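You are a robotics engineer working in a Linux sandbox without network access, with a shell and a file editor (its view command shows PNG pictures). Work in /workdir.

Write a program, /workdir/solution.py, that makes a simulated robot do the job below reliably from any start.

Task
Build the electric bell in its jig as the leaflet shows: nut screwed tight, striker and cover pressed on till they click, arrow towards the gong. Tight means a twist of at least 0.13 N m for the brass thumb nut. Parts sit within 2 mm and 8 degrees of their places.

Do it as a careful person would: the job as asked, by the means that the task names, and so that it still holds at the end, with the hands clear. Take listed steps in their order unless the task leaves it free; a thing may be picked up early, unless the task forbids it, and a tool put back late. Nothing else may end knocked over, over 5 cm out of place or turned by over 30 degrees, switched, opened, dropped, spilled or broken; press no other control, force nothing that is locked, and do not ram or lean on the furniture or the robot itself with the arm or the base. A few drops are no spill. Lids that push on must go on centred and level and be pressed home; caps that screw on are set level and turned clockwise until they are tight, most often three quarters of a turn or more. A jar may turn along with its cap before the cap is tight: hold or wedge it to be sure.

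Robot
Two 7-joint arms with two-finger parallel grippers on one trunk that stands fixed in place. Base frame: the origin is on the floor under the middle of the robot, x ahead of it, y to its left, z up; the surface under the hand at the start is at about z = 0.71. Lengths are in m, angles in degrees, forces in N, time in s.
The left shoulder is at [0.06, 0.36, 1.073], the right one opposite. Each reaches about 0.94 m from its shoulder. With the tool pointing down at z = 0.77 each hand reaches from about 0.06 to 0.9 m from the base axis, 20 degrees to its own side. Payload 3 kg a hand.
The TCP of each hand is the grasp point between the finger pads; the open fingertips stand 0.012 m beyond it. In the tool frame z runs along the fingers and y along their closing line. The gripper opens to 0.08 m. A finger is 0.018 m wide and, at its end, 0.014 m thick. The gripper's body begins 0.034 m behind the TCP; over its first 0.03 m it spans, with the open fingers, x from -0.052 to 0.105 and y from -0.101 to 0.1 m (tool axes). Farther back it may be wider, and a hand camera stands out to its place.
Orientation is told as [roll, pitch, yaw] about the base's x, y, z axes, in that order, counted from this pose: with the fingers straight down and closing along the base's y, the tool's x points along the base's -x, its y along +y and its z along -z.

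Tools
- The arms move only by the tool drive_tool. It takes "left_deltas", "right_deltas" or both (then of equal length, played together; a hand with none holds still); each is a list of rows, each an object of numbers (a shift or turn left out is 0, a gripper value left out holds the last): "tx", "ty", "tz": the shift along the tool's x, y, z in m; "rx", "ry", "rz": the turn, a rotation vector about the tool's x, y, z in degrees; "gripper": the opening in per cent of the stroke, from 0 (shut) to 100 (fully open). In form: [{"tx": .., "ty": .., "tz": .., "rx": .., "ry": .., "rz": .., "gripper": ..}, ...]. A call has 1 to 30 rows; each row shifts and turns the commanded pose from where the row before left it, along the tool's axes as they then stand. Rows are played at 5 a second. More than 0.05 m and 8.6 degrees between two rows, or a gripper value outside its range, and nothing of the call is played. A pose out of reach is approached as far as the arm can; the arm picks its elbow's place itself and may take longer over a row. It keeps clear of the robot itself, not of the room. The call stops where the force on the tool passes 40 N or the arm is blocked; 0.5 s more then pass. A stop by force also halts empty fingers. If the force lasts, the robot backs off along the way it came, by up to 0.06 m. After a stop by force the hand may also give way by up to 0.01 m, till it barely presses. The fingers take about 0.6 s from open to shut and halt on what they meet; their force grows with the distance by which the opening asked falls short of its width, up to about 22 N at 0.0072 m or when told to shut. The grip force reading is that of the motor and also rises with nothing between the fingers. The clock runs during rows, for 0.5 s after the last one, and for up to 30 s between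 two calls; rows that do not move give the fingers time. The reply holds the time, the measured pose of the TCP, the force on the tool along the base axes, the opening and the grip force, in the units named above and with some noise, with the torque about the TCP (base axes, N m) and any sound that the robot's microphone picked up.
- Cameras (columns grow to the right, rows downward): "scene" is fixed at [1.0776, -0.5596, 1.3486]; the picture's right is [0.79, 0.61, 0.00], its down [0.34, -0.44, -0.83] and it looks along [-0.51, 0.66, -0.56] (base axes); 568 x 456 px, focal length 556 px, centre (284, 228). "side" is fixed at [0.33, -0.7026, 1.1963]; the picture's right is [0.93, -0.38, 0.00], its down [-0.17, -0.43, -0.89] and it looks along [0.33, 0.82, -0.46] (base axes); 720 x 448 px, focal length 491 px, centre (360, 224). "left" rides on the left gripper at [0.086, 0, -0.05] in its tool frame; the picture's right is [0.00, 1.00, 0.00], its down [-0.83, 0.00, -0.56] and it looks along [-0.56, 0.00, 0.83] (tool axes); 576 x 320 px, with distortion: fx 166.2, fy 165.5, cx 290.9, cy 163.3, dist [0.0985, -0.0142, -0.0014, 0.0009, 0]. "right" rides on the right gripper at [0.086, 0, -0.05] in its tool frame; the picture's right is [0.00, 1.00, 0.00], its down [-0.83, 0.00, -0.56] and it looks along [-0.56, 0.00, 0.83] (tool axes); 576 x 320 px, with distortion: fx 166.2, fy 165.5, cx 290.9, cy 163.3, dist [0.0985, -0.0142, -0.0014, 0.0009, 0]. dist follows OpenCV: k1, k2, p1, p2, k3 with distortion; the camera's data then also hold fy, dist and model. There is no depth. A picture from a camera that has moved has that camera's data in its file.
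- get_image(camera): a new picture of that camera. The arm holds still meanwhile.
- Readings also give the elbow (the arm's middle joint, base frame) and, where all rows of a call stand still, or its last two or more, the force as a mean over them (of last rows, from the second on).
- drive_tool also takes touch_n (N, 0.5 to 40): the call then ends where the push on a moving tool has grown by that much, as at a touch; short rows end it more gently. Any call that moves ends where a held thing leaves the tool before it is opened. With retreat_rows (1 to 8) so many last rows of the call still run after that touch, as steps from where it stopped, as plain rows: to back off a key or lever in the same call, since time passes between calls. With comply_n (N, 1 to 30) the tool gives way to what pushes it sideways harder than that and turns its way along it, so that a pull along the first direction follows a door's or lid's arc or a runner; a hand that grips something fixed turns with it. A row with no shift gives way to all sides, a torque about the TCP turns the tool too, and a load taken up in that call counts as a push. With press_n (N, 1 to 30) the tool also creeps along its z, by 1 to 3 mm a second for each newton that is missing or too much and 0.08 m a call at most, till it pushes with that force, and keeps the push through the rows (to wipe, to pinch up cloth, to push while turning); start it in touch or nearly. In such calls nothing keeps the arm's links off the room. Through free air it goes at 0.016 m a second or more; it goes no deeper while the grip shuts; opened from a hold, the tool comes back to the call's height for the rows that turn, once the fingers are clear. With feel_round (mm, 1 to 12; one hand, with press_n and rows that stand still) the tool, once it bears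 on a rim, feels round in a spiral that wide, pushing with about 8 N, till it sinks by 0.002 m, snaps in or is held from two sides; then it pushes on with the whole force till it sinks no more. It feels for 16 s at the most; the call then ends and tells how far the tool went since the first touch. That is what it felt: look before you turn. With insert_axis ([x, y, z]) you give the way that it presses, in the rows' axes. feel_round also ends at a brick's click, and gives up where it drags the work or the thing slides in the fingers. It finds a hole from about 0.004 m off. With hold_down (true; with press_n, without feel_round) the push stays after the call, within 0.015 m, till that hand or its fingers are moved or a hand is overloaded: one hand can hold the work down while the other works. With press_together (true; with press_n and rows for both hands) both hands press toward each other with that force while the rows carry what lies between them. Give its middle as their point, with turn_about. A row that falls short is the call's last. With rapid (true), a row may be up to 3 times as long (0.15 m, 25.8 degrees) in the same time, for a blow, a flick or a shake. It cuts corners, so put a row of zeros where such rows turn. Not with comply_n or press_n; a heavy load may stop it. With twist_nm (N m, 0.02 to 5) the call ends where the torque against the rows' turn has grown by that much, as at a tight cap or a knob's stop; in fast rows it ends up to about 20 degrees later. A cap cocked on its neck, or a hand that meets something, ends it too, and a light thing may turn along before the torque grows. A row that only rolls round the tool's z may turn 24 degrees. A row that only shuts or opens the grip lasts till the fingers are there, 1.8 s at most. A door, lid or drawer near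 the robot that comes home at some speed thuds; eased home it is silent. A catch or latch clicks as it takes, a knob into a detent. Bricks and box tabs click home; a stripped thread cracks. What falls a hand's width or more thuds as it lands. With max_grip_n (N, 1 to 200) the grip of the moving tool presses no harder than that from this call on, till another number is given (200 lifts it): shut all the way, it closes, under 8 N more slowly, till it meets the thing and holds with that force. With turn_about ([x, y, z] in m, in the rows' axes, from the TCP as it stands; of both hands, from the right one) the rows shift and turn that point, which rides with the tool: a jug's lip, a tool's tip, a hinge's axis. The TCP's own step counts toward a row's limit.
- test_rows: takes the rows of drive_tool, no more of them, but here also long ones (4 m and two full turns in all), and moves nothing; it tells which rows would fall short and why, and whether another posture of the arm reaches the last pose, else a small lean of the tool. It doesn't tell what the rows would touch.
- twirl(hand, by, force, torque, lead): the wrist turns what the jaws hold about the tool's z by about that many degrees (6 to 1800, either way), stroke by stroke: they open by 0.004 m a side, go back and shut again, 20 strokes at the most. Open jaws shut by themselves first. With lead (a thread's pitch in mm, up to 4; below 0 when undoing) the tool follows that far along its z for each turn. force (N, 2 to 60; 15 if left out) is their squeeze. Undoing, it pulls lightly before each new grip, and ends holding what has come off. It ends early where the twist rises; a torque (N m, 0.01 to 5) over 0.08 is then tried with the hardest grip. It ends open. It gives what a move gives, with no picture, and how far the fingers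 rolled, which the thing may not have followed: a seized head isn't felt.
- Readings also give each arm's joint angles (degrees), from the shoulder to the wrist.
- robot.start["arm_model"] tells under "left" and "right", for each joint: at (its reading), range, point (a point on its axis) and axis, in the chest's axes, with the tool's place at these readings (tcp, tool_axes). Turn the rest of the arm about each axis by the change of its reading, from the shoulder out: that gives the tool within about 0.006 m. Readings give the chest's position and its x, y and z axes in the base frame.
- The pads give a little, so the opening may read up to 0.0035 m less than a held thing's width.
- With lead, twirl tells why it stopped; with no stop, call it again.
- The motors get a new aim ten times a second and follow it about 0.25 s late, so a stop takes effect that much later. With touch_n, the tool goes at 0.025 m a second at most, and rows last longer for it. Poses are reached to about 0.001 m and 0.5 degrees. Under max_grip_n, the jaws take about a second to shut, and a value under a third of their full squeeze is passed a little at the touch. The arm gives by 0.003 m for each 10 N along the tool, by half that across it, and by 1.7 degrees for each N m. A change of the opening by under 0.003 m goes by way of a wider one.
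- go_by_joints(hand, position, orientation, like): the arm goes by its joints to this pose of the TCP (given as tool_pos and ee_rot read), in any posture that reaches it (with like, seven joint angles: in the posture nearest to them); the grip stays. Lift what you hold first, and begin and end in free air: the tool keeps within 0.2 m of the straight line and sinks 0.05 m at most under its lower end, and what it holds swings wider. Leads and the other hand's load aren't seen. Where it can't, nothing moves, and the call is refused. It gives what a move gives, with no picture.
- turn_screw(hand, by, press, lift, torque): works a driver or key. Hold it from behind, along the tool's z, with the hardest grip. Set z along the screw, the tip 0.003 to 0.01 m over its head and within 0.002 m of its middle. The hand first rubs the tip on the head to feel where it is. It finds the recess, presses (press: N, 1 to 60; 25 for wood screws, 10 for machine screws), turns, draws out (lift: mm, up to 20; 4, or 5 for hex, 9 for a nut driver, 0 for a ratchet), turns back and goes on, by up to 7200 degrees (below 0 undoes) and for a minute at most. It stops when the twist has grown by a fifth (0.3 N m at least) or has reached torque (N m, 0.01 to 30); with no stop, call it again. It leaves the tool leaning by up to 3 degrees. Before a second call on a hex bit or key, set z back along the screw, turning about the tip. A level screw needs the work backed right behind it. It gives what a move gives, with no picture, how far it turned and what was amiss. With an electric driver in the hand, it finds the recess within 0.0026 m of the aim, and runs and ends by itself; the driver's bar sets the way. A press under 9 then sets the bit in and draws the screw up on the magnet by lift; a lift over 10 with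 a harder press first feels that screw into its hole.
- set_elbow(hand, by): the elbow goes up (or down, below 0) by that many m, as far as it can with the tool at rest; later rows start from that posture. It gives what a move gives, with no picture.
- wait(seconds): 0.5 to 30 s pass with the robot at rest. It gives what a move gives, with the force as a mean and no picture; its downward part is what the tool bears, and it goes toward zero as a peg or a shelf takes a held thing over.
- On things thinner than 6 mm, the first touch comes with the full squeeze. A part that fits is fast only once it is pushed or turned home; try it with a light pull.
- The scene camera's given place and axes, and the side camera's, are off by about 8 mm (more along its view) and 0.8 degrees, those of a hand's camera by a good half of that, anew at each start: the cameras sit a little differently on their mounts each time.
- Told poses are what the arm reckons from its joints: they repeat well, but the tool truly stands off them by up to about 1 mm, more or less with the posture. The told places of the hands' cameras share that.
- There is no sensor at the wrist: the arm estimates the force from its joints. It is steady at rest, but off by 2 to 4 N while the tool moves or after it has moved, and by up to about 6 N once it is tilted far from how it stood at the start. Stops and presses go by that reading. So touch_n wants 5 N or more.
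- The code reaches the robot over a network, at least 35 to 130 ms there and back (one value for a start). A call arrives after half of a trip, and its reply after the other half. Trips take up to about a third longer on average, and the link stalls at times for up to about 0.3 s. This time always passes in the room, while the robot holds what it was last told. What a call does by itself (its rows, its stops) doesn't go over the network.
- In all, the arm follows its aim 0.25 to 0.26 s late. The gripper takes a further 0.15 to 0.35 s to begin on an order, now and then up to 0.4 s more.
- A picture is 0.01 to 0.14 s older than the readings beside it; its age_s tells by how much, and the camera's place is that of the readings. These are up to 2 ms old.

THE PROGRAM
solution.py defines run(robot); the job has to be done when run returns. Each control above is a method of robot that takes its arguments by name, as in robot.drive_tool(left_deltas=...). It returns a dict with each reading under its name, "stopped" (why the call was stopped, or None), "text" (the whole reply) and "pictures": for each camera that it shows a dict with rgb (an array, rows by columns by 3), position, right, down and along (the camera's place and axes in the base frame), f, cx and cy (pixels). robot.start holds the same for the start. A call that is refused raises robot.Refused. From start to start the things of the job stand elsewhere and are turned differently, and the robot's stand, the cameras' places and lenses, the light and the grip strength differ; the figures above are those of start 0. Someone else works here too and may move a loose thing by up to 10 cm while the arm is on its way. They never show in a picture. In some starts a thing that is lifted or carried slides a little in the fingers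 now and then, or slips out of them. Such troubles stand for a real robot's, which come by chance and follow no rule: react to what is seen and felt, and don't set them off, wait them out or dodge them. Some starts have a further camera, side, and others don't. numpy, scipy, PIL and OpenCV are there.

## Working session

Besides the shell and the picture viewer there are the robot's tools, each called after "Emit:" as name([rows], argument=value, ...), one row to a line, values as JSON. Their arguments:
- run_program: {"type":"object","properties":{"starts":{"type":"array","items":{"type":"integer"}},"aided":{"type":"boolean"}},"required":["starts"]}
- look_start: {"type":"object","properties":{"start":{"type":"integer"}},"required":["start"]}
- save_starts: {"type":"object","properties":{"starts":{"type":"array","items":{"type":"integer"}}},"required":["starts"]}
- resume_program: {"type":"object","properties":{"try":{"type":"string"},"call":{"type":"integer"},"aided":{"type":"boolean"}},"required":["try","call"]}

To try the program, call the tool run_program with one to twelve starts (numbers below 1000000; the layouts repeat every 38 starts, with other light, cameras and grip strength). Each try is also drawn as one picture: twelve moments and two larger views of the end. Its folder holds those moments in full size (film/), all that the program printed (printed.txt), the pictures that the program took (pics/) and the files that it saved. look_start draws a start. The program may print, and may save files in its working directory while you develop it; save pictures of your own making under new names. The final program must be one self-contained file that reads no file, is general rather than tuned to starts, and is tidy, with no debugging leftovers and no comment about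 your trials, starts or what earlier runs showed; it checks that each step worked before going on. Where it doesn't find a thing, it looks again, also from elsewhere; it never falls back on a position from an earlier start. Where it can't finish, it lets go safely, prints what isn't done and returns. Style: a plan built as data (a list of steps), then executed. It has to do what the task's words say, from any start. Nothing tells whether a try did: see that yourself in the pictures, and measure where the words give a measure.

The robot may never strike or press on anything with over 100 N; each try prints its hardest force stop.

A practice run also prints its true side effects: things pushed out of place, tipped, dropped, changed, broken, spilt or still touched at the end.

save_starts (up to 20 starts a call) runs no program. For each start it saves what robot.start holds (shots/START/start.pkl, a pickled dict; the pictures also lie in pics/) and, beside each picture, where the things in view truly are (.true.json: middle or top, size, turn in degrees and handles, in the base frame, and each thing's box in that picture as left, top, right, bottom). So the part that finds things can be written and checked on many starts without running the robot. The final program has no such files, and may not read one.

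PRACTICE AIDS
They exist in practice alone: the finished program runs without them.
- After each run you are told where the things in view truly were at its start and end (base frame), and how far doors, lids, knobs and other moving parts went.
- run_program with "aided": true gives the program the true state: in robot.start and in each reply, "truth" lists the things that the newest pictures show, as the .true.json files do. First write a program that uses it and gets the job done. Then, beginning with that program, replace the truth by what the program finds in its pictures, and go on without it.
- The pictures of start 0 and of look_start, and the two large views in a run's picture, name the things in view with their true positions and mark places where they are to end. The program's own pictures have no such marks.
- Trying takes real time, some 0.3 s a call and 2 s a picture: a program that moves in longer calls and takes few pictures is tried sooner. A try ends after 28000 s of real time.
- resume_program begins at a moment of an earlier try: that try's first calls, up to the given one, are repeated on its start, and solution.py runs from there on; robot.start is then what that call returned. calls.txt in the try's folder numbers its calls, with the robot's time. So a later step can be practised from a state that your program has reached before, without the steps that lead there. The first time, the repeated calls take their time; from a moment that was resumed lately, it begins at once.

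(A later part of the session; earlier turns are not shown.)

```bash
cd /workdir; cat > tab.py <<'E'
import json,glob,pickle,sys
from collections import defaultdict
allt={}
for s in range(40):
    T={}
    for f in glob.glob(f'shots/{s}/pics/*.true.json'):
        for t in json.load(open(f))['things']:
            T[(t['name'],tuple(t['centre']))]=t
    allt[s]=list(T.values())
names=sorted({t['name'] for s in allt for t in allt[s]})
print(names)
for n in names:
    if n.startswith(('tape str','wound')): continue
    print('==',n)
    for s in allt:
        for t in allt[s]:
            if t['name']==n: print(s,t['centre'],t['size'],t['yaw'],t['tilt'],t['foot_top_z'],{k:v for k,v in t.items() if k not in('name','centre','size','yaw','tilt','foot_top_z','box')} or '')
E
python3 tab.py > tab.txt; wc tab.txt; head -c 29000 tab.txt
```

```text
  288  3133 19791 tab.txt
['bell board', 'bell coil', 'bell leaflet', 'bell striker', 'black bell base', 'brass thumb nut', 'broken bobbin', 'brown scrap box', 'chrome gong', 'emergency stop knob', 'iron yoke', 'red bell cover', 'red stop button', 'started masking tape roll', 'tape strip', 'tape strip end', 'tape strip length', 'turret clamp lever', 'white gong spacer', 'wound coil']
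== bell board
1 [0.485, -0.027, 0.724] [0.5, 0.2, 0.028] -90.0 0 [0.71, 0.738] 
2 [0.635, 0.073, 0.724] [0.5, 0.2, 0.028] -90.0 0 [0.71, 0.738] 
3 [0.585, 0.073, 0.724] [0.5, 0.2, 0.028] -90.0 0 [0.71, 0.738] 
7 [0.585, -0.027, 0.724] [0.5, 0.2, 0.028] -90.0 0 [0.71, 0.738] 
10 [0.535, 0.073, 0.724] [0.5, 0.2, 0.028] -90.0 0 [0.71, 0.738] 
11 [0.635, -0.127, 0.724] [0.5, 0.2, 0.028] -90.0 0 [0.71, 0.738] 
12 [0.585, -0.127, 0.724] [0.5, 0.2, 0.028] -90.0 0 [0.71, 0.738] 
16 [0.585, -0.077, 0.724] [0.5, 0.2, 0.028] -90.0 0 [0.71, 0.738] 
17 [0.585, -0.027, 0.724] [0.5, 0.2, 0.028] -90.0 0 [0.71, 0.738] 
18 [0.485, 0.073, 0.724] [0.5, 0.2, 0.028] -90.0 0 [0.71, 0.738] 
21 [0.535, -0.027, 0.724] [0.5, 0.2, 0.028] -90.0 0 [0.71, 0.738] 
25 [0.585, -0.077, 0.724] [0.5, 0.2, 0.028] -90.0 0 [0.71, 0.738] 
26 [0.635, -0.027, 0.724] [0.5, 0.2, 0.028] -90.0 0 [0.71, 0.738] 
29 [0.535, -0.077, 0.724] [0.5, 0.2, 0.028] -90.0 0 [0.71, 0.738] 
33 [0.585, 0.073, 0.724] [0.5, 0.2, 0.028] -90.0 0 [0.71, 0.738] 
35 [0.535, -0.027, 0.724] [0.5, 0.2, 0.028] -90.0 0 [0.71, 0.738] 
36 [0.435, -0.127, 0.724] [0.5, 0.2, 0.028] -90.0 0 [0.71, 0.738] 
37 [0.635, -0.027, 0.724] [0.5, 0.2, 0.028] -90.0 0 [0.71, 0.738] 
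39 [0.485, -0.027, 0.724] [0.5, 0.2, 0.028] -90.0 0 [0.71, 0.738] 
== bell coil
0 [0.438, 0.101, 0.734] [0.026, 0.024, 0.019] -102.0 0 [0.725, 0.744] 
0 [0.409, 0.191, 0.723] [0.026, 0.024, 0.019] 89.0 90 [0.706, 0.741] 
1 [0.416, -0.065, 0.734] [0.026, 0.024, 0.019] -82.0 0 [0.725, 0.744] 
1 [0.557, -0.112, 0.734] [0.026, 0.024, 0.019] 73.0 0 [0.725, 0.744] 
2 [0.548, 0.08, 0.734] [0.026, 0.024, 0.019] 131.0 0 [0.725, 0.744] 
2 [0.689, 0.312, 0.734] [0.026, 0.024, 0.019] 24.0 0 [0.725, 0.744] 
3 [0.466, -0.023, 0.719] [0.026, 0.024, 0.019] 120.0 0 [0.71, 0.729] 
3 [0.631, 0.177, 0.734] [0.026, 0.024, 0.019] 11.0 0 [0.725, 0.744] 
4 [0.522, 0.002, 0.734] [0.026, 0.024, 0.019] 157.0 0 [0.725, 0.744] 
4 [0.358, 0.008, 0.723] [0.026, 0.024, 0.019] 83.0 90 [0.706, 0.741] 
5 [0.619, 0.107, 0.719] [0.026, 0.024, 0.019] -32.0 0 [0.71, 0.729] 
5 [0.359, 0.115, 0.723] [0.026, 0.024, 0.019] 74.0 90 [0.706, 0.741] 
6 [0.422, -0.088, 0.726] [0.026, 0.024, 0.019] -47.0 46 [0.707, 0.746] 
6 [0.445, 0.09, 0.734] [0.026, 0.024, 0.019] 16.0 0 [0.725, 0.744] 
7 [0.568, 0.088, 0.734] [0.026, 0.024, 0.019] 103.0 0 [0.725, 0.744] 
7 [0.622, 0.196, 0.734] [0.026, 0.024, 0.019] -61.0 0 [0.725, 0.744] 
8 [0.315, 0.257, 0.722] [0.026, 0.024, 0.019] -86.0 90 [0.71, 0.734] 
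8 [0.529, 0.157, 0.734] [0.026, 0.024, 0.019] 83.0 0 [0.725, 0.744] 
9 [0.722, 0.193, 0.722] [0.026, 0.024, 0.019] 78.0 90 [0.71, 0.734] 
9 [0.677, -0.001, 0.734] [0.026, 0.024, 0.019] -143.0 0 [0.725, 0.744] 
10 [0.465, 0.023, 0.734] [0.026, 0.024, 0.019] 25.0 0 [0.725, 0.744] 
10 [0.614, 0.101, 0.734] [0.026, 0.024, 0.019] -10.0 0 [0.725, 0.744] 
11 [0.54, 0.068, 0.734] [0.026, 0.024, 0.019] 11.0 0 [0.725, 0.744] 
11 [0.754, -0.121, 0.719] [0.026, 0.024, 0.019] -36.0 0 [0.71, 0.729] 
12 [0.707, 0.001, 0.719] [0.026, 0.024, 0.019] -29.0 0 [0.71, 0.729] 
12 [0.503, -0.072, 0.734] [0.026, 0.024, 0.019] 113.0 0 [0.725, 0.744] 
13 [0.365, 0.135, 0.719] [0.026, 0.024, 0.019] -47.0 0 [0.71, 0.729] 
13 [0.37, -0.158, 0.726] [0.026, 0.024, 0.019] 41.0 37 [0.708, 0.744] 
14 [0.711, -0.036, 0.723] [0.026, 0.024, 0.019] 177.0 90 [0.71, 0.736] 
14 [0.513, -0.118, 0.734] [0.026, 0.024, 0.019] 128.0 0 [0.725, 0.744] 
15 [0.558, 0.172, 0.734] [0.026, 0.024, 0.019] -6.0 0 [0.725, 0.744] 
15 [0.553, 0.029, 0.734] [0.026, 0.024, 0.019] 123.0 0 [0.725, 0.744] 
16 [0.679, -0.049, 0.734] [0.026, 0.024, 0.019] -113.0 0 [0.725, 0.744] 
16 [0.722, 0.014, 0.719] [0.026, 0.024, 0.019] -179.0 0 [0.71, 0.729] 
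17 [0.47, -0.003, 0.719] [0.026, 0.024, 0.019] -64.0 0 [0.71, 0.729] 
17 [0.469, 0.183, 0.719] [0.026, 0.024, 0.019] 143.0 0 [0.71, 0.729] 
18 [0.389, 0.174, 0.734] [0.026, 0.024, 0.019] -155.0 0 [0.725, 0.744] 
18 [0.48, 0.296, 0.734] [0.026, 0.024, 0.019] -174.0 0 [0.725, 0.744] 
19 [0.757, -0.11, 0.723] [0.026, 0.024, 0.019] 38.0 19 [0.709, 0.738] 
19 [0.618, 0.272, 0.734] [0.026, 0.024, 0.019] -95.0 0 [0.725, 0.744] 
20 [0.474, 0.117, 0.734] [0.026, 0.024, 0.019] 144.0 0 [0.725, 0.744] 
20 [0.62, 0.014, 0.719] [0.026, 0.024, 0.019] -31.0 0 [0.71, 0.729] 
21 [0.658, 0.146, 0.719] [0.026, 0.024, 0.019] 136.0 0 [0.71, 0.729] 
21 [0.582, 0.138, 0.734] [0.026, 0.024, 0.019] -87.0 0 [0.725, 0.744] 
22 [0.49, -0.155, 0.734] [0.026, 0.024, 0.019] 10.0 0 [0.725, 0.744] 
22 [0.565, -0.102, 0.734] [0.026, 0.024, 0.019] 35.0 0 [0.725, 0.744] 
23 [0.611, -0.074, 0.734] [0.026, 0.024, 0.019] -87.0 0 [0.725, 0.744] 
23 [0.415, 0.001, 0.719] [0.026, 0.024, 0.019] 9.0 0 [0.71, 0.729] 
24 [0.367, 0.279, 0.719] [0.026, 0.024, 0.019] -171.0 0 [0.71, 0.729] 
24 [0.367, 0.322, 0.719] [0.026, 0.024, 0.019] -77.0 0 [0.71, 0.729] 
25 [0.721, 0.085, 0.723] [0.026, 0.024, 0.019] -95.0 90 [0.706, 0.741] 
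25 [0.494, 0.116, 0.734] [0.026, 0.024, 0.019] 38.0 0 [0.725, 0.744] 
26 [0.52, 0.079, 0.722] [0.026, 0.024, 0.019] -112.0 90 [0.71, 0.734] 
26 [0.757, 0.128, 0.719] [0.026, 0.024, 0.019] -137.0 0 [0.71, 0.729] 
27 [0.53, 0.102, 0.734] [0.026, 0.024, 0.019] 125.0 0 [0.725, 0.744] 
27 [0.355, 0.021, 0.734] [0.026, 0.024, 0.019] -176.0 0 [0.725, 0.744] 
28 [0.308, -0.051, 0.723] [0.026, 0.024, 0.019] -76.0 90 [0.706, 0.741] 
28 [0.463, 0.212, 0.734] [0.026, 0.024, 0.019] -71.0 0 [0.725, 0.744] 
29 [0.548, 0.149, 0.734] [0.026, 0.024, 0.019] -69.0 0 [0.725, 0.744] 
29 [0.658, 0.141, 0.722] [0.026, 0.024, 0.019] 77.0 90 [0.71, 0.734] 
30 [0.665, 0.049, 0.719] [0.026, 0.024, 0.019] -75.0 0 [0.71, 0.729] 
30 [0.563, -0.201, 0.734] [0.026, 0.024, 0.019] -60.0 0 [0.725, 0.744] 
31 [0.485, 0.257, 0.734] [0.026, 0.024, 0.019] 55.0 0 [0.725, 0.744] 
31 [0.628, 0.084, 0.734] [0.026, 0.024, 0.019] -112.0 0 [0.725, 0.744] 
32 [0.619, 0.054, 0.734] [0.026, 0.024, 0.019] 6.0 0 [0.725, 0.744] 
32 [0.449, 0.132, 0.734] [0.026, 0.024, 0.019] -115.0 0 [0.725, 0.744] 
33 [0.534, 0.322, 0.734] [0.026, 0.024, 0.019] -50.0 0 [0.725, 0.744] 
33 [0.544, 0.248, 0.734] [0.026, 0.024, 0.019] 83.0 0 [0.725, 0.744] 
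34 [0.309, 0.13, 0.722] [0.026, 0.024, 0.019] 113.0 90 [0.71, 0.734] 
34 [0.377, 0.221, 0.734] [0.026, 0.024, 0.019] 21.0 0 [0.725, 0.744] 
35 [0.438, 0.13, 0.734] [0.026, 0.024, 0.019] -95.0 0 [0.725, 0.744] 
35 [0.437, 0.037, 0.734] [0.026, 0.024, 0.019] -81.0 0 [0.725, 0.744] 
36 [0.313, -0.027, 0.723] [0.026, 0.024, 0.019] -113.0 90 [0.706, 0.741] 
36 [0.439, 0.003, 0.734] [0.026, 0.024, 0.019] -170.0 0 [0.725, 0.744] 
37 [0.514, -0.007, 0.719] [0.026, 0.024, 0.019] 162.0 0 [0.71, 0.729] 
37 [0.776, 0.209, 0.722] [0.026, 0.024, 0.019] -69.0 90 [0.71, 0.734] 
38 [0.438, 0.101, 0.734] [0.026, 0.024, 0.019] -102.0 0 [0.725, 0.744] 
38 [0.409, 0.191, 0.723] [0.026, 0.024, 0.019] 89.0 90 [0.706, 0.741] 
39 [0.416, -0.065, 0.734] [0.026, 0.024, 0.019] -82.0 0 [0.725, 0.744] 
39 [0.557, -0.112, 0.734] [0.026, 0.024, 0.019] 73.0 0 [0.725, 0.744] 
== bell leaflet
0 [0.521, 0.454, 0.843] [0.42, 0.193, 0.265] -92.0 0 [0.71, 0.975] 
2 [0.625, 0.568, 0.843] [0.42, 0.193, 0.265] -90.0 0 [0.71, 0.975] 
3 [0.591, 0.554, 0.843] [0.42, 0.193, 0.265] -90.0 0 [0.71, 0.975] 
4 [0.476, 0.363, 0.843] [0.42, 0.193, 0.265] -88.0 0 [0.71, 0.975] 
6 [0.526, 0.412, 0.843] [0.42, 0.193, 0.265] -93.0 0 [0.71, 0.975] 
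7 [0.594, 0.452, 0.843] [0.42, 0.193, 0.265] -91.0 0 [0.71, 0.975] 
9 [0.571, 0.502, 0.843] [0.42, 0.193, 0.265] -88.0 0 [0.71, 0.975] 
10 [0.527, 0.556, 0.843] [0.42, 0.193, 0.265] -92.0 0 [0.71, 0.975] 
11 [0.624, 0.362, 0.843] [0.42, 0.193, 0.265] -89.0 0 [0.71, 0.975] 
12 [0.579, 0.357, 0.843] [0.42, 0.193, 0.265] -91.0 0 [0.71, 0.975] 
14 [0.577, 0.468, 0.843] [0.42, 0.193, 0.265] -90.0 0 [0.71, 0.975] 
16 [0.575, 0.415, 0.843] [0.42, 0.193, 0.265] -91.0 0 [0.71, 0.975] 
17 [0.59, 0.452, 0.843] [0.42, 0.193, 0.265] -89.0 0 [0.71, 0.975] 
18 [0.467, 0.551, 0.843] [0.42, 0.193, 0.265] -89.0 0 [0.71, 0.975] 
19 [0.587, 0.515, 0.843] [0.42, 0.193, 0.265] -91.0 0 [0.71, 0.975] 
21 [0.531, 0.454, 0.843] [0.42, 0.193, 0.265] -90.0 0 [0.71, 0.975] 
23 [0.518, 0.553, 0.843] [0.42, 0.193, 0.265] -89.0 0 [0.71, 0.975] 
25 [0.575, 0.418, 0.843] [0.42, 0.193, 0.265] -90.0 0 [0.71, 0.975] 
26 [0.633, 0.456, 0.843] [0.42, 0.193, 0.265] -91.0 0 [0.71, 0.975] 
29 [0.519, 0.41, 0.843] [0.42, 0.193, 0.265] -89.0 0 [0.71, 0.975] 
30 [0.516, 0.413, 0.843] [0.42, 0.193, 0.265] -89.0 0 [0.71, 0.975] 
32 [0.522, 0.507, 0.843] [0.42, 0.193, 0.265] -91.0 0 [0.71, 0.975] 
37 [0.635, 0.459, 0.843] [0.42, 0.193, 0.265] -92.0 0 [0.71, 0.975] 
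38 [0.521, 0.454, 0.843] [0.42, 0.193, 0.265] -92.0 0 [0.71, 0.975] 
== bell striker
0 [0.61, 0.176, 0.731] [0.08, 0.042, 0.023] -115.0 8 [0.714, 0.748] 
1 [0.65, -0.086, 0.716] [0.08, 0.042, 0.023] -19.0 8 [0.699, 0.733] 
2 [0.75, 0.228, 0.725] [0.08, 0.042, 0.023] 118.0 20 [0.699, 0.751] 
3 [0.663, 0.275, 0.731] [0.08, 0.042, 0.023] -53.0 8 [0.714, 0.748] 
4 [0.543, 0.085, 0.738] [0.08, 0.042, 0.023] 24.0 0 [0.727, 0.75] 
5 [0.566, 0.19, 0.726] [0.08, 0.042, 0.023] -13.0 0 [0.714, 0.737] 
6 [0.672, 0.005, 0.716] [0.08, 0.042, 0.023] 71.0 8 [0.699, 0.733] 
7 [0.664, 0.1, 0.726] [0.08, 0.042, 0.023] -5.0 0 [0.714, 0.737] 
8 [0.483, 0.23, 0.737] [0.08, 0.042, 0.023] 151.0 16 [0.714, 0.761] 
9 [0.555, 0.244, 0.731] [0.08, 0.042, 0.023] -169.0 8 [0.714, 0.748] 
10 [0.657, 0.167, 0.716] [0.08, 0.042, 0.023] -101.0 8 [0.699, 0.733] 
11 [0.642, 0.088, 0.736] [0.08, 0.042, 0.023] -75.0 17 [0.712, 0.76] 
12 [0.666, 0.072, 0.731] [0.08, 0.042, 0.023] -85.0 8 [0.714, 0.748] 
13 [0.519, 0.191, 0.735] [0.08, 0.042, 0.023] -99.0 17 [0.712, 0.759] 
14 [0.707, 0.188, 0.724] [0.08, 0.042, 0.023] 30.0 4 [0.709, 0.739] 
15 [0.481, 0.106, 0.736] [0.08, 0.042, 0.023] 76.0 15 [0.714, 0.757] 
16 [0.632, 0.133, 0.738] [0.08, 0.042, 0.023] 151.0 16 [0.714, 0.761] 
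17 [0.701, -0.023, 0.719] [0.08, 0.042, 0.023] 90.0 23 [0.699, 0.74] 
18 [0.582, 0.263, 0.728] [0.08, 0.042, 0.023] 102.0 42 [0.699, 0.757] 
19 [0.714, 0.163, 0.716] [0.08, 0.042, 0.023] 100.0 8 [0.699, 0.733] 
20 [0.595, 0.108, 0.72] [0.08, 0.042, 0.023] -90.0 28 [0.7, 0.741] 
21 [0.459, -0.023, 0.731] [0.08, 0.042, 0.023] -88.0 8 [0.714, 0.748] 
22 [0.722, 0.158, 0.72] [0.08, 0.042, 0.023] 47.0 26 [0.7, 0.74] 
23 [0.579, 0.257, 0.735] [0.08, 0.042, 0.023] 13.0 23 [0.713, 0.757] 
24 [0.579, 0.074, 0.725] [0.08, 0.042, 0.023] -5.0 0 [0.714, 0.737] 
25 [0.625, 0.16, 0.731] [0.08, 0.042, 0.023] -12.0 8 [0.714, 0.748] 
26 [0.662, 0.121, 0.731] [0.08, 0.042, 0.023] 154.0 8 [0.714, 0.748] 
27 [0.536, 0.189, 0.726] [0.08, 0.042, 0.023] -140.0 21 [0.699, 0.752] 
28 [0.556, 0.189, 0.724] [0.08, 0.042, 0.023] 11.0 4 [0.709, 0.739] 
29 [0.436, -0.034, 0.725] [0.08, 0.042, 0.023] -148.0 0 [0.714, 0.737] 
30 [0.583, 0.08, 0.731] [0.08, 0.042, 0.023] 124.0 8 [0.714, 0.748] 
31 [0.635, 0.017, 0.726] [0.08, 0.042, 0.023] -141.0 21 [0.699, 0.752] 
32 [0.531, 0.155, 0.731] [0.08, 0.042, 0.023] 152.0 8 [0.714, 0.748] 
33 [0.693, 0.298, 0.725] [0.08, 0.042, 0.023] 14.0 0 [0.714, 0.737] 
34 [0.495, 0.153, 0.731] [0.08, 0.042, 0.023] 170.0 8 [0.714, 0.748] 
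35 [0.673, 0.168, 0.723] [0.08, 0.042, 0.023] 1.0 3 [0.71, 0.737] 
36 [0.455, 0.08, 0.738] [0.08, 0.042, 0.023] 27.0 0 [0.727, 0.75] 
37 [0.659, 0.151, 0.734] [0.08, 0.042, 0.023] 167.0 19 [0.713, 0.754] 
38 [0.61, 0.176, 0.731] [0.08, 0.042, 0.023] -115.0 8 [0.714, 0.748] 
39 [0.65, -0.086, 0.716] [0.08, 0.042, 0.023] -19.0 8 [0.699, 0.733] 
== black bell base
1 [0.485, -0.027, 0.747] [0.15, 0.08, 0.045] -90.0 0 [0.725, 0.77] 
2 [0.635, 0.073, 0.747] [0.15, 0.08, 0.045] -90.0 0 [0.725, 0.77] 
3 [0.585, 0.073, 0.747] [0.15, 0.08, 0.045] -90.0 0 [0.725, 0.77] 
7 [0.585, -0.027, 0.747] [0.15, 0.08, 0.045] -90.0 0 [0.725, 0.77] 
10 [0.535, 0.073, 0.747] [0.15, 0.08, 0.045] -90.0 0 [0.725, 0.77] 
11 [0.635, -0.127, 0.747] [0.15, 0.08, 0.045] -90.0 0 [0.725, 0.77] 
12 [0.585, -0.127, 0.747] [0.15, 0.08, 0.045] -90.0 0 [0.725, 0.77] 
16 [0.585, -0.077, 0.747] [0.15, 0.08, 0.045] -90.0 0 [0.725, 0.77] 
17 [0.585, -0.027, 0.747] [0.15, 0.08, 0.045] -90.0 0 [0.725, 0.77] 
18 [0.485, 0.073, 0.747] [0.15, 0.08, 0.045] -90.0 0 [0.725, 0.77] 
19 [0.585, 0.023, 0.747] [0.15, 0.08, 0.045] -90.0 0 [0.725, 0.77] 
21 [0.535, -0.027, 0.747] [0.15, 0.08, 0.045] -90.0 0 [0.725, 0.77] 
25 [0.585, -0.077, 0.747] [0.15, 0.08, 0.045] -90.0 0 [0.725, 0.77] 
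26 [0.635, -0.027, 0.747] [0.15, 0.08, 0.045] -90.0 0 [0.725, 0.77] 
29 [0.535, -0.077, 0.747] [0.15, 0.08, 0.045] -90.0 0 [0.725, 0.77] 
30 [0.535, -0.077, 0.747] [0.15, 0.08, 0.045] -90.0 0 [0.725, 0.77] 
33 [0.585, 0.073, 0.747] [0.15, 0.08, 0.045] -90.0 0 [0.725, 0.77] 
35 [0.535, -0.027, 0.747] [0.15, 0.08, 0.045] -90.0 0 [0.725, 0.77] 
36 [0.435, -0.127, 0.747] [0.15, 0.08, 0.045] -90.0 0 [0.725, 0.77] 
37 [0.635, -0.027, 0.747] [0.15, 0.08, 0.045] -90.0 0 [0.725, 0.77] 
38 [0.535, -0.027, 0.747] [0.15, 0.08, 0.045] -90.0 0 [0.725, 0.77] 
39 [0.485, -0.027, 0.747] [0.15, 0.08, 0.045] -90.0 0 [0.725, 0.77] 
== brass thumb nut
0 [0.527, -0.31, 0.717] [0.02, 0.02, 0.014] 106.0 180 [0.71, 0.724] 
1 [0.4, 0.014, 0.732] [0.02, 0.02, 0.014] 24.0 0 [0.725, 0.739] 
2 [0.565, -0.111, 0.732] [0.02, 0.02, 0.014] -132.0 0 [0.725, 0.739] 
3 [0.638, -0.23, 0.717] [0.02, 0.02, 0.014] -151.0 0 [0.71, 0.724] 
4 [0.386, -0.402, 0.717] [0.02, 0.02, 0.014] 135.0 0 [0.71, 0.724] 
5 [0.471, -0.285, 0.72] [0.02, 0.02, 0.014] -1.0 90 [0.707, 0.732] 
6 [0.529, -0.289, 0.732] [0.02, 0.02, 0.014] -17.0 0 [0.725, 0.739] 
7 [0.528, -0.216, 0.732] [0.02, 0.02, 0.014] -134.0 0 [0.725, 0.739] 
8 [0.519, -0.027, 0.732] [0.02, 0.02, 0.014] -113.0 0 [0.725, 0.739] 
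9 [0.714, 0.057, 0.717] [0.02, 0.02, 0.014] 151.0 0 [0.71, 0.724] 
10 [0.416, -0.214, 0.717] [0.02, 0.02, 0.014] 8.0 0 [0.71, 0.724] 
11 [0.748, -0.066, 0.717] [0.02, 0.02, 0.014] -114.0 0 [0.71, 0.724] 
12 [0.66, -0.094, 0.732] [0.02, 0.02, 0.014] -75.0 0 [0.725, 0.739] 
13 [0.399, -0.295, 0.717] [0.02, 0.02, 0.014] -16.0 0 [0.71, 0.724] 
14 [0.466, 0.058, 0.717] [0.02, 0.02, 0.014] -82.0 0 [0.71, 0.724] 
15 [0.596, -0.192, 0.717] [0.02, 0.02, 0.014] -41.0 0 [0.71, 0.724] 
16 [0.684, -0.104, 0.732] [0.02, 0.02, 0.014] 25.0 0 [0.725, 0.739] 
17 [0.684, -0.327, 0.717] [0.02, 0.02, 0.014] -25.0 0 [0.71, 0.724] 
18 [0.388, -0.084, 0.732] [0.02, 0.02, 0.014] 79.0 0 [0.725, 0.739] 
19 [0.546, -0.136, 0.732] [0.02, 0.02, 0.014] 104.0 0 [0.725, 0.739] 
20 [0.524, -0.226, 0.732] [0.02, 0.02, 0.014] -146.0 0 [0.725, 0.739] 
21 [0.621, 0.062, 0.732] [0.02, 0.02, 0.014] 157.0 0 [0.725, 0.739] 
22 [0.513, -0.097, 0.732] [0.02, 0.02, 0.014] -2.0 0 [0.725, 0.739] 
23 [0.661, -0.104, 0.717] [0.02, 0.02, 0.014] -138.0 0 [0.71, 0.724] 
24 [0.361, 0.124, 0.717] [0.02, 0.02, 0.014] -35.0 0 [0.71, 0.724] 
25 [0.569, -0.212, 0.732] [0.02, 0.02, 0.014] 42.0 0 [0.725, 0.739] 
26 [0.555, -0.331, 0.717] [0.02, 0.02, 0.014] 99.0 0 [0.71, 0.724] 
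27 [0.555, -0.152, 0.717] [0.02, 0.02, 0.014] 127.0 0 [0.71, 0.724] 
28 [0.564, 0.029, 0.717] [0.02, 0.02, 0.014] 169.0 0 [0.71, 0.724] 
29 [0.453, -0.318, 0.732] [0.02, 0.02, 0.014] 158.0 0 [0.725, 0.739] 
30 [0.609, -0.217, 0.732] [0.02, 0.02, 0.014] -79.0 0 [0.725, 0.739] 
31 [0.674, -0.083, 0.717] [0.02, 0.02, 0.014] -51.0 0 [0.71, 0.724] 
32 [0.517, -0.289, 0.717] [0.02, 0.02, 0.014] 55.0 0 [0.71, 0.724] 
33 [0.643, -0.096, 0.732] [0.02, 0.02, 0.014] 36.0 0 [0.725, 0.739] 
34 [0.462, -0.335, 0.717] [0.02, 0.02, 0.014] -109.0 0 [0.71, 0.724] 
35 [0.49, -0.349, 0.717] [0.02, 0.02, 0.014] 112.0 0 [0.71, 0.724] 
36 [0.531, -0.096, 0.732] [0.02, 0.02, 0.014] 29.0 0 [0.725, 0.739] 
37 [0.539, -0.272, 0.732] [0.02, 0.02, 0.014] -159.0 0 [0.725, 0.739] 
38 [0.527, -0.31, 0.717] [0.02, 0.02, 0.014] 106.0 180 [0.71, 0.724] 
39 [0.4, 0.014, 0.732] [0.02, 0.02, 0.014] 24.0 0 [0.725, 0.739] 
== broken bobbin
9 [0.8, 0.37, 0.723] [0.026, 0.024, 0.019] -90.0 0 [0.714, 0.733] 
11 [0.85, 0.22, 0.723] [0.026, 0.024, 0.019] -90.0 0 [0.714, 0.733] 
32 [0.75, 0.37, 0.723] [0.026, 0.024, 0.019] -90.0 0 [0.714, 0.733] 
37 [0.85, 0.32, 0.723] [0.026, 0.024, 0.019] -90.0 0 [0.714, 0.733] 
== brown scrap box
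4 [0.753, 0.256, 0.78] [0.211, 0.266, 0.14] -86.0 0 [0.71, 0.85] 
9 [0.853, 0.406, 0.78] [0.211, 0.266, 0.14] -86.0 0 [0.71, 0.85] 
10 [0.803, 0.456, 0.78] [0.211, 0.266, 0.14] -86.0 0 [0.71, 0.85] 
11 [0.903, 0.256, 0.78] [0.211, 0.266, 0.14] -86.0 0 [0.71, 0.85] 
17 [0.853, 0.356, 0.78] [0.211, 0.266, 0.14] -86.0 0 [0.71, 0.85] 
19 [0.853, 0.406, 0.78] [0.211, 0.266, 0.14] -86.0 0 [0.71, 0.85] 
23 [0.803, 0.456, 0.78] [0.211, 0.266, 0.14] -86.0 0 [0.71, 0.85] 
32 [0.803, 0.406, 0.78] [0.211, 0.266, 0.14] -86.0 0 [0.71, 0.85] 
== chrome gong
0 [0.436, 0.001, 0.733] [0.058, 0.058, 0.017] -83.0 0 [0.725, 0.742] 
1 [0.453, -0.285, 0.73] [0.058, 0.058, 0.017] -51.0 26 [0.705, 0.756] 
2 [0.557, -0.208, 0.718] [0.058, 0.058, 0.017] 96.0 0 [0.71, 0.727] 
3 [0.716, 0.139, 0.718] [0.058, 0.058, 0.017] -136.0 0 [0.71, 0.727] 
4 [0.622, -0.051, 0.718] [0.058, 0.058, 0.017] 91.0 0 [0.71, 0.727] 
5 [0.616, -0.129, 0.723] [0.058, 0.058, 0.017] 170.0 9 [0.709, 0.737] 
6 [0.647, -0.25, 0.729] [0.058, 0.058, 0.017] -21.0 24 [0.707, 0.751] 
7 [0.689, -0.261, 0.728] [0.058, 0.058, 0.017] -28.0 22 [0.709, 0.748] 
8 [0.45, -0.121, 0.733] [0.058, 0.058, 0.017] -134.0 0 [0.725, 0.742] 
9 [0.62, -0.273, 0.718] [0.058, 0.058, 0.017] 13.0 0 [0.71, 0.727] 
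10 [0.48, -0.183, 0.731] [0.058, 0.058, 0.017] -154.0 29 [0.705, 0.758] 
11 [0.545, -0.203, 0.733] [0.058, 0.058, 0.017] 90.0 0 [0.725, 0.742] 
12 [0.645, -0.405, 0.726] [0.058, 0.058, 0.017] 177.0 16 [0.71, 0.742] 
13 [0.524, -0.156, 0.733] [0.058, 0.058, 0.017] 122.0 0 [0.725, 0.742] 
14 [0.725, -0.097, 0.718] [0.058, 0.058, 0.017] 6.0 0 [0.71, 0.727] 
15 [0.538, -0.387, 0.718] [0.058, 0.058, 0.017] 104.0 0 [0.71, 0.727] 
16 [0.5, -0.264, 0.733] [0.058, 0.058, 0.017] -139.0 0 [0.725, 0.742] 
17 [0.538, -0.334, 0.718] [0.058, 0.058, 0.017] 42.0 0 [0.71, 0.727] 
18 [0.559, -0.067, 0.733] [0.058, 0.058, 0.017] -42.0 0 [0.725, 0.742] 
19 [0.677, -0.281, 0.718] [0.058, 0.058, 0.017] -15.0 0 [0.71, 0.727] 
20 [0.618, -0.104, 0.718] [0.058, 0.058, 0.017] -137.0 0 [0.71, 0.727] 
21 [0.651, -0.044, 0.728] [0.058, 0.058, 0.017] -39.0 21 [0.706, 0.75] 
22 [0.522, -0.29, 0.718] [0.058, 0.058, 0.017] 58.0 0 [0.71, 0.727] 
23 [0.508, -0.118, 0.733] [0.058, 0.058, 0.017] -168.0 0 [0.725, 0.742] 
24 [0.379, -0.044, 0.731] [0.058, 0.058, 0.017] 101.0 30 [0.707, 0.756] 
25 [0.674, -0.375, 0.718] [0.058, 0.058, 0.017] -60.0 0 [0.71, 0.727] 
26 [0.62, -0.307, 0.718] [0.058, 0.058, 0.017] 86.0 0 [0.71, 0.727] 
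27 [0.464, -0.246, 0.727] [0.058, 0.058, 0.017] 1.0 19 [0.71, 0.745] 
28 [0.449, -0.307, 0.718] [0.058, 0.058, 0.017] -109.0 0 [0.71, 0.727] 
29 [0.446, -0.137, 0.733] [0.058, 0.058, 0.017] -18.0 0 [0.725, 0.742] 
30 [0.483, -0.383, 0.718] [0.058, 0.058, 0.017] -24.0 0 [0.71, 0.727] 
31 [0.424, -0.146, 0.729] [0.058, 0.058, 0.017] -50.0 24 [0.705, 0.753] 
32 [0.533, -0.222, 0.733] [0.058, 0.058, 0.017] -74.0 0 [0.725, 0.742] 
33 [0.685, -0.199, 0.726] [0.058, 0.058, 0.017] -94.0 16 [0.707, 0.745] 
34 [0.529, -0.289, 0.727] [0.058, 0.058, 0.017] -173.0 18 [0.707, 0.746] 
35 [0.66, -0.257, 0.726] [0.058, 0.058, 0.017] 169.0 17 [0.708, 0.744] 
36 [0.387, -0.401, 0.726] [0.058, 0.058, 0.017] -180.0 17 [0.71, 0.743] 
37 [0.654, -0.319, 0.718] [0.058, 0.058, 0.017] 141.0 0 [0.71, 0.727] 
38 [0.436, 0.001, 0.733] [0.058, 0.058, 0.017] -83.0 0 [0.725, 0.742] 
39 [0.453, -0.285, 0.73] [0.058, 0.058, 0.017] -51.0 26 [0.705, 0.756] 
== emergency stop knobTraceback (most recent call last):
  File "/workdir/tab.py", line 17, in <module>
    if t['name']==n: print(s,t['centre'],t['size'],t['yaw'],t['tilt'],t['foot_top_z'],{k:v for k,v in t.items() if k not in('name','centre','size','yaw','tilt','foot_top_z','box')} or '')
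                                         ~^^^^^^^^
KeyError: 'size'
```

```bash
cd /workdir; sed -i "s/if n.startswith(('tape str','wound')): continue/if n not in ('iron yoke','red bell cover','white gong spacer','started masking tape roll'): continue/" tab.py; python3 tab.py | cut -c1-120
```

```text
['bell board', 'bell coil', 'bell leaflet', 'bell striker', 'black bell base', 'brass thumb nut', 'broken bobbin', 'brow
== iron yoke
0 [0.606, 0.086, 0.739] [0.012, 0.046, 0.029] -81.0 0 [0.725, 0.754] 
1 [0.624, -0.196, 0.73] [0.012, 0.046, 0.029] -97.0 13 [0.71, 0.749] 
2 [0.52, 0.241, 0.724] [0.012, 0.046, 0.029] 162.0 0 [0.71, 0.739] 
3 [0.493, 0.171, 0.739] [0.012, 0.046, 0.029] 104.0 0 [0.725, 0.754] 
4 [0.394, -0.046, 0.739] [0.012, 0.046, 0.029] -34.0 0 [0.725, 0.754] 
5 [0.403, -0.03, 0.739] [0.012, 0.046, 0.029] -28.0 0 [0.725, 0.754] 
6 [0.665, 0.166, 0.715] [0.012, 0.046, 0.029] 21.0 97 [0.707, 0.723] 
7 [0.716, 0.177, 0.715] [0.012, 0.046, 0.029] 25.0 97 [0.707, 0.723] 
8 [0.359, 0.15, 0.739] [0.012, 0.046, 0.029] 110.0 0 [0.725, 0.754] 
9 [0.671, -0.06, 0.739] [0.012, 0.046, 0.029] 162.0 0 [0.725, 0.754] 
10 [0.475, 0.265, 0.739] [0.012, 0.046, 0.029] 2.0 0 [0.725, 0.754] 
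11 [0.758, 0.086, 0.732] [0.012, 0.046, 0.029] -121.0 21 [0.71, 0.753] 
12 [0.506, -0.182, 0.739] [0.012, 0.046, 0.029] -93.0 0 [0.725, 0.754] 
13 [0.622, -0.114, 0.724] [0.012, 0.046, 0.029] -53.0 0 [0.71, 0.739] 
14 [0.684, -0.163, 0.739] [0.012, 0.046, 0.029] -47.0 0 [0.725, 0.754] 
15 [0.368, -0.104, 0.733] [0.012, 0.046, 0.029] -52.0 28 [0.71, 0.755] 
16 [0.497, 0.026, 0.739] [0.012, 0.046, 0.029] 63.0 0 [0.725, 0.754] 
17 [0.715, 0.187, 0.715] [0.012, 0.046, 0.029] 159.0 97 [0.707, 0.723] 
18 [0.469, 0.181, 0.739] [0.012, 0.046, 0.029] 100.0 0 [0.725, 0.754] 
19 [0.473, 0.012, 0.735] [0.012, 0.046, 0.029] -114.0 32 [0.71, 0.759] 
20 [0.363, -0.014, 0.715] [0.012, 0.046, 0.029] -7.0 97 [0.707, 0.723] 
21 [0.45, 0.155, 0.739] [0.012, 0.046, 0.029] 179.0 0 [0.725, 0.754] 
22 [0.47, 0.055, 0.734] [0.012, 0.046, 0.029] 90.0 28 [0.71, 0.757] 
23 [0.611, 0.129, 0.739] [0.012, 0.046, 0.029] 126.0 0 [0.725, 0.754] 
24 [0.621, 0.196, 0.724] [0.012, 0.046, 0.029] 144.0 0 [0.71, 0.739] 
25 [0.502, 0.063, 0.739] [0.012, 0.046, 0.029] -90.0 0 [0.725, 0.754] 
26 [0.732, -0.002, 0.739] [0.012, 0.046, 0.029] -141.0 0 [0.725, 0.754] 
27 [0.548, 0.048, 0.734] [0.012, 0.046, 0.029] 115.0 31 [0.71, 0.759] 
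28 [0.36, 0.171, 0.739] [0.012, 0.046, 0.029] -146.0 0 [0.725, 0.754] 
29 [0.666, 0.051, 0.724] [0.012, 0.046, 0.029] -69.0 0 [0.71, 0.739] 
30 [0.417, -0.019, 0.732] [0.012, 0.046, 0.029] -46.0 27 [0.71, 0.754] 
31 [0.625, 0.295, 0.716] [0.012, 0.046, 0.029] -100.0 89 [0.71, 0.723] 
32 [0.568, 0.271, 0.739] [0.012, 0.046, 0.029] 93.0 0 [0.725, 0.754] 
33 [0.723, 0.143, 0.724] [0.012, 0.046, 0.029] 64.0 0 [0.71, 0.739] 
34 [0.526, 0.015, 0.739] [0.012, 0.046, 0.029] -65.0 0 [0.725, 0.754] 
35 [0.672, 0.045, 0.724] [0.012, 0.046, 0.029] -174.0 0 [0.71, 0.739] 
36 [0.351, -0.281, 0.739] [0.012, 0.046, 0.029] -137.0 0 [0.725, 0.754] 
37 [0.721, 0.01, 0.739] [0.012, 0.046, 0.029] 90.0 0 [0.725, 0.754] 
38 [0.606, 0.086, 0.739] [0.012, 0.046, 0.029] -81.0 0 [0.725, 0.754] 
39 [0.624, -0.196, 0.73] [0.012, 0.046, 0.029] -97.0 13 [0.71, 0.749] 
== red bell cover
0 [0.672, -0.232, 0.741] [0.058, 0.069, 0.047] 14.0 17 [0.71, 0.772] 
1 [0.625, 0.11, 0.741] [0.058, 0.069, 0.047] 104.0 14 [0.71, 0.772] 
2 [0.733, 0.119, 0.748] [0.058, 0.069, 0.047] 84.0 0 [0.725, 0.772] 
3 [0.708, -0.102, 0.743] [0.058, 0.069, 0.047] 133.0 13 [0.71, 0.777] 
4 [0.412, -0.281, 0.748] [0.058, 0.069, 0.047] -92.0 0 [0.725, 0.772] 
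5 [0.607, -0.242, 0.743] [0.058, 0.069, 0.047] 99.0 16 [0.71, 0.777] 
6 [0.471, -0.376, 0.733] [0.058, 0.069, 0.047] -103.0 0 [0.71, 0.757] 
7 [0.677, -0.165, 0.748] [0.058, 0.069, 0.047] -174.0 0 [0.725, 0.772] 
8 [0.56, 0.066, 0.743] [0.058, 0.069, 0.047] 139.0 13 [0.71, 0.776] 
9 [0.51, -0.234, 0.744] [0.058, 0.069, 0.047] 106.0 16 [0.71, 0.779] 
10 [0.657, -0.064, 0.746] [0.058, 0.069, 0.047] -116.0 7 [0.717, 0.775] 
11 [0.602, -0.408, 0.742] [0.058, 0.069, 0.047] -11.0 16 [0.71, 0.774] 
12 [0.597, -0.275, 0.748] [0.058, 0.069, 0.047] 46.0 0 [0.725, 0.772] 
13 [0.556, -0.292, 0.745] [0.058, 0.069, 0.047] -180.0 21 [0.71, 0.779] 
14 [0.601, -0.159, 0.748] [0.058, 0.069, 0.047] -70.0 0 [0.725, 0.772] 
15 [0.521, -0.253, 0.748] [0.058, 0.069, 0.047] -84.0 0 [0.725, 0.772] 
16 [0.566, -0.381, 0.733] [0.058, 0.069, 0.047] 74.0 0 [0.71, 0.757] 
17 [0.681, 0.09, 0.748] [0.058, 0.069, 0.047] 8.0 0 [0.725, 0.772] 
18 [0.607, 0.096, 0.743] [0.058, 0.069, 0.047] -173.0 23 [0.71, 0.776] 
19 [0.71, -0.021, 0.743] [0.058, 0.069, 0.047] 144.0 14 [0.71, 0.776] 
20 [0.628, -0.259, 0.733] [0.058, 0.069, 0.047] 103.0 0 [0.71, 0.757] 
21 [0.486, -0.319, 0.733] [0.058, 0.069, 0.047] 87.0 0 [0.71, 0.757] 
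22 [0.648, -0.28, 0.733] [0.058, 0.069, 0.047] 63.0 0 [0.71, 0.757] 
23 [0.56, -0.202, 0.742] [0.058, 0.069, 0.047] -91.0 19 [0.71, 0.773] 
24 [0.434, -0.189, 0.746] [0.058, 0.069, 0.047] 158.0 18 [0.71, 0.781] 
25 [0.534, -0.37, 0.733] [0.058, 0.069, 0.047] 83.0 0 [0.71, 0.757] 
26 [0.73, -0.161, 0.748] [0.058, 0.069, 0.047] 74.0 0 [0.725, 0.772] 
27 [0.565, -0.039, 0.743] [0.058, 0.069, 0.047] 44.0 12 [0.71, 0.775] 
28 [0.557, -0.285, 0.741] [0.058, 0.069, 0.047] 44.0 13 [0.71, 0.771] 
29 [0.664, -0.31, 0.743] [0.058, 0.069, 0.047] 124.0 12 [0.71, 0.775] 
30 [0.664, -0.047, 0.743] [0.058, 0.069, 0.047] 56.0 13 [0.71, 0.775] 
31 [0.659, -0.163, 0.743] [0.058, 0.069, 0.047] -165.0 16 [0.71, 0.775] 
32 [0.672, -0.027, 0.741] [0.058, 0.069, 0.047] -98.0 14 [0.71, 0.772] 
33 [0.707, -0.035, 0.742] [0.058, 0.069, 0.047] -3.0 21 [0.71, 0.775] 
34 [0.564, -0.109, 0.745] [0.058, 0.069, 0.047] 83.0 17 [0.71, 0.781] 
35 [0.457, -0.214, 0.748] [0.058, 0.069, 0.047] 94.0 0 [0.725, 0.772] 
36 [0.557, -0.409, 0.741] [0.058, 0.069, 0.047] -118.0 13 [0.71, 0.771] 
37 [0.753, -0.131, 0.743] [0.058, 0.069, 0.047] 4.0 24 [0.71, 0.777] 
38 [0.672, -0.232, 0.741] [0.058, 0.069, 0.047] 14.0 17 [0.71, 0.772] 
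39 [0.625, 0.11, 0.741] [0.058, 0.069, 0.047] 104.0 14 [0.71, 0.772] 
== started masking tape roll
3 [0.778, -0.065, 0.714] [0.092, 0.092, 0.008] -89.0 0 [0.71, 0.718] 
7 [0.776, -0.166, 0.714] [0.092, 0.092, 0.008] -90.0 0 [0.71, 0.718] 
10 [0.726, -0.066, 0.714] [0.092, 0.092, 0.008] -90.0 0 [0.71, 0.718] 
11 [0.826, -0.266, 0.714] [0.092, 0.092, 0.008] -90.0 0 [0.71, 0.718] 
12 [0.776, -0.266, 0.714] [0.092, 0.092, 0.008] -90.0 0 [0.71, 0.718] 
16 [0.776, -0.216, 0.714] [0.092, 0.092, 0.008] -90.0 0 [0.71, 0.718] 
17 [0.776, -0.166, 0.714] [0.092, 0.092, 0.008] -90.0 0 [0.71, 0.718] 
18 [0.676, -0.066, 0.714] [0.092, 0.092, 0.008] -90.0 0 [0.71, 0.718] 
19 [0.813, -0.128, 0.714] [0.092, 0.092, 0.008] -103.0 0 [0.71, 0.718] 
21 [0.726, -0.166, 0.714] [0.092, 0.092, 0.008] -90.0 0 [0.71, 0.718] 
23 [0.726, -0.066, 0.714] [0.092, 0.092, 0.008] -90.0 0 [0.71, 0.718] 
25 [0.776, -0.216, 0.714] [0.092, 0.092, 0.008] -90.0 0 [0.71, 0.718] 
26 [0.826, -0.166, 0.714] [0.092, 0.092, 0.008] -90.0 0 [0.71, 0.718] 
28 [0.626, -0.166, 0.714] [0.092, 0.092, 0.008] -90.0 0 [0.71, 0.718] 
29 [0.726, -0.216, 0.714] [0.092, 0.092, 0.008] -90.0 0 [0.71, 0.718] 
30 [0.726, -0.216, 0.714] [0.092, 0.092, 0.008] -90.0 0 [0.71, 0.718] 
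32 [0.726, -0.116, 0.714] [0.092, 0.092, 0.008] -90.0 0 [0.71, 0.718] 
33 [0.776, -0.066, 0.714] [0.092, 0.092, 0.008] -90.0 0 [0.71, 0.718] 
35 [0.726, -0.166, 0.714] [0.092, 0.092, 0.008] -90.0 0 [0.71, 0.718] 
37 [0.826, -0.166, 0.714] [0.092, 0.092, 0.008] -90.0 0 [0.71, 0.718] 
== white gong spacer
0 [0.529, -0.236, 0.734] [0.018, 0.018, 0.018] 45.0 0 [0.725, 0.743] 
1 [0.367, -0.114, 0.719] [0.018, 0.018, 0.018] -27.0 0 [0.71, 0.728] 
2 [0.769, -0.022, 0.719] [0.018, 0.018, 0.018] 156.0 0 [0.71, 0.728] 
3 [0.472, 0.054, 0.718] [0.018, 0.018, 0.018] -86.0 90 [0.707, 0.73] 
4 [0.371, -0.135, 0.719] [0.018, 0.018, 0.018] -48.0 0 [0.71, 0.728] 
5 [0.595, -0.009, 0.719] [0.018, 0.018, 0.018] 131.0 0 [0.71, 0.728] 
6 [0.47, -0.051, 0.734] [0.018, 0.018, 0.018] 109.0 0 [0.725, 0.743] 
7 [0.552, -0.335, 0.718] [0.018, 0.018, 0.018] -33.0 90 [0.707, 0.73] 
8 [0.362, 0.089, 0.734] [0.018, 0.018, 0.018] 95.0 0 [0.725, 0.743] 
9 [0.571, 0.131, 0.734] [0.018, 0.018, 0.018] 17.0 0 [0.725, 0.743] 
10 [0.566, -0.209, 0.719] [0.018, 0.018, 0.018] 108.0 0 [0.71, 0.728] 
11 [0.776, -0.016, 0.719] [0.018, 0.018, 0.018] 167.0 180 [0.71, 0.728] 
12 [0.68, -0.34, 0.734] [0.018, 0.018, 0.018] -175.0 0 [0.725, 0.743] 
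13 [0.435, -0.233, 0.734] [0.018, 0.018, 0.018] -14.0 0 [0.725, 0.743] 
14 [0.706, -0.286, 0.719] [0.018, 0.018, 0.018] -163.0 0 [0.71, 0.728] 
15 [0.558, -0.063, 0.734] [0.018, 0.018, 0.018] 59.0 0 [0.725, 0.743] 
16 [0.489, -0.16, 0.734] [0.018, 0.018, 0.018] -99.0 0 [0.725, 0.743] 
17 [0.629, -0.331, 0.719] [0.018, 0.018, 0.018] 134.0 0 [0.71, 0.728] 
18 [0.45, -0.205, 0.719] [0.018, 0.018, 0.018] -164.0 0 [0.71, 0.728] 
19 [0.579, -0.294, 0.719] [0.018, 0.018, 0.018] 11.0 0 [0.71, 0.728] 
20 [0.454, -0.288, 0.719] [0.018, 0.018, 0.018] 28.0 0 [0.71, 0.728] 
21 [0.59, -0.209, 0.734] [0.018, 0.018, 0.018] 19.0 0 [0.725, 0.743] 
22 [0.604, -0.162, 0.734] [0.018, 0.018, 0.018] -54.0 0 [0.725, 0.743] 
23 [0.616, -0.139, 0.734] [0.018, 0.018, 0.018] -34.0 0 [0.725, 0.743] 
24 [0.508, -0.211, 0.719] [0.018, 0.018, 0.018] -23.0 0 [0.71, 0.728] 
25 [0.614, -0.253, 0.734] [0.018, 0.018, 0.018] 76.0 0 [0.725, 0.743] 
26 [0.706, -0.273, 0.734] [0.018, 0.018, 0.018] 61.0 0 [0.725, 0.743] 
27 [0.341, -0.208, 0.734] [0.018, 0.018, 0.018] -156.0 0 [0.725, 0.743] 
28 [0.365, -0.081, 0.734] [0.018, 0.018, 0.018] 86.0 0 [0.725, 0.743] 
29 [0.517, -0.297, 0.734] [0.018, 0.018, 0.018] 177.0 0 [0.725, 0.743] 
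30 [0.447, -0.289, 0.734] [0.018, 0.018, 0.018] -125.0 0 [0.725, 0.743] 
31 [0.466, -0.029, 0.734] [0.018, 0.018, 0.018] 156.0 0 [0.725, 0.743] 
32 [0.423, -0.089, 0.719] [0.018, 0.018, 0.018] -153.0 0 [0.71, 0.728] 
33 [0.515, -0.084, 0.734] [0.018, 0.018, 0.018] 121.0 0 [0.725, 0.743] 
34 [0.552, -0.032, 0.719] [0.018, 0.018, 0.018] -55.0 0 [0.71, 0.728] 
35 [0.613, -0.13, 0.734] [0.018, 0.018, 0.018] -56.0 0 [0.725, 0.743] 
36 [0.433, -0.337, 0.734] [0.018, 0.018, 0.018] 149.0 0 [0.725, 0.743] 
37 [0.575, -0.333, 0.719] [0.018, 0.018, 0.018] -68.0 0 [0.71, 0.728] 
38 [0.529, -0.236, 0.734] [0.018, 0.018, 0.018] 45.0 0 [0.725, 0.743] 
39 [0.367, -0.114, 0.719] [0.018, 0.018, 0.018] -27.0 0 [0.71, 0.728] 
```

```bash
cd /workdir; mkdir -p dev; cat > dev/xlib.py <<'E'
import numpy as np, cv2, json, pickle
from scipy.spatial.transform import Rotation as Rot
R0=np.diag([-1.,1,-1])
def rpy2R(r): return Rot.from_euler('xyz',r,degrees=True).as_matrix()@R0
def R2rpy(R): return Rot.from_matrix(R@R0).as_euler('xyz',degrees=True)
CAMP=np.array([0.086,0,-0.05]); CAMR=np.array([[0,1,0],[-0.8274,0,-0.5616],[-0.5616,0,0.8274]]).T
def tool_for_cam(eye,target,down):
    z=np.array(target,float)-eye; z/=np.linalg.norm(z)
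    y=np.array(down,float); y-=z*(y@z); y/=np.linalg.norm(y)
    C=np.c_[np.cross(y,z),y,z]
    R=Rot.from_matrix(C@CAMR.T).as_matrix()
    return np.array(eye)-R@CAMP,R
class X:
    def __init__(s,robot):
        s.r=robot; s.last=robot.start; s.n=0
    def pose(s,h): return np.array(s.last[h+'_tool_pos']),rpy2R(s.last[h+'_ee_rot'])
    def rows(s,h,p,R,step=0.045,ang=8,grip=None):
        p0,Ra=s.pose(h)
        rv=Rot.from_matrix(Ra.T@R).as_rotvec(degrees=True)
        n=int(max(1,np.ceil(np.linalg.norm(p-p0)/step),np.ceil(np.linalg.norm(rv)/ang)))
        rows=[];Rc=Ra
        for i in range(n):
            t=Rc.T@((p-p0)/n); r=rv/n
            rows.append(dict(tx=t[0],ty=t[1],tz=t[2],rx=r[0],ry=r[1],rz=r[2]))
            Rc=Rc@Rot.from_rotvec(r,degrees=True).as_matrix()
        rows=[{k:float(v) for k,v in r.items()} for r in rows]
        if grip is not None: rows[0]['gripper']=grip
        return rows
    def move(s,h,p,R,step=0.045,ang=8,grip=None,**kw):
        rows=s.rows(h,np.array(p,float),R,step,ang,grip)
        for i in range(0,len(rows),30):
            s.last=s.r.drive_tool(**{h+'_deltas':rows[i:i+30]},**kw)
            if s.last['stopped']: print('stopped',s.last['stopped']); break
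        q,Q=s.pose(h)
        print(h,'err mm',np.round((q-p)*1000,1),'deg',np.round(Rot.from_matrix(Q@R.T).as_rotvec(degrees=True),2),'F',s.last[h+'_wrist_force'],'J',s.last[h+'_joint angles'],'t',s.last['time'],list(s.last.get('pictures',{})))
        return s.last
    def drive(s,h,rows,**kw):
        s.last=s.r.drive_tool(**{h+'_deltas':rows},**kw); return s.last
    def shot(s,cam,name):
        r=s.r.get_image(camera=cam)
        p=r['pictures'][cam]
        cv2.imwrite(name+'.png',p['rgb'][:,:,::-1])
        pickle.dump(r,open(name+'.pkl','wb'))
        return r
    def truth(s,name,r=None):
        return [t for t in (r or s.r.start)['truth'] if t['name']==name]
E
cat > dev/x1.py <<'E'
def run(robot):
    x=X(robot)
    print(robot.start.keys()); print(robot.start['truth'])
    L=np.array(x.truth('bell leaflet')[0]['centre'])
    x.move('right',[0.5,-0.4,1.05],rpy2R([0,0,0]))
    p,R=x.pose('left')
    x.move('left',[0.5,0.15,1.08],rpy2R([0,0,0]))
    c=np.array([L[0],L[1]-0.02,L[2]])
    nrm=np.array([0,-0.85,0.52]); up=np.array([0,0.52,0.85])
    eye=c+nrm*0.22
    p,R=tool_for_cam(eye,c,up)
    print(p,R2rpy(R))
    x.move('left',[p[0],p[1]-0.03,1.08],rpy2R([0,0,90]))
    x.move('left',p,R)
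    r=x.shot('left','leaf0'); print(r['text']); print(r.keys())
    k=1
    for v in (0.09,0.02,-0.04):
        for u in (-0.13,0,0.13):
            cc=c+up*v+np.array([u,0,0])
            p,R=tool_for_cam(cc+nrm*0.145,cc,up)
            x.move('left',p,R)
            x.shot('left','leaf%d'%k);k+=1
E
cat dev/xlib.py dev/x1.py > solution.py
```

```text
(no output)
```

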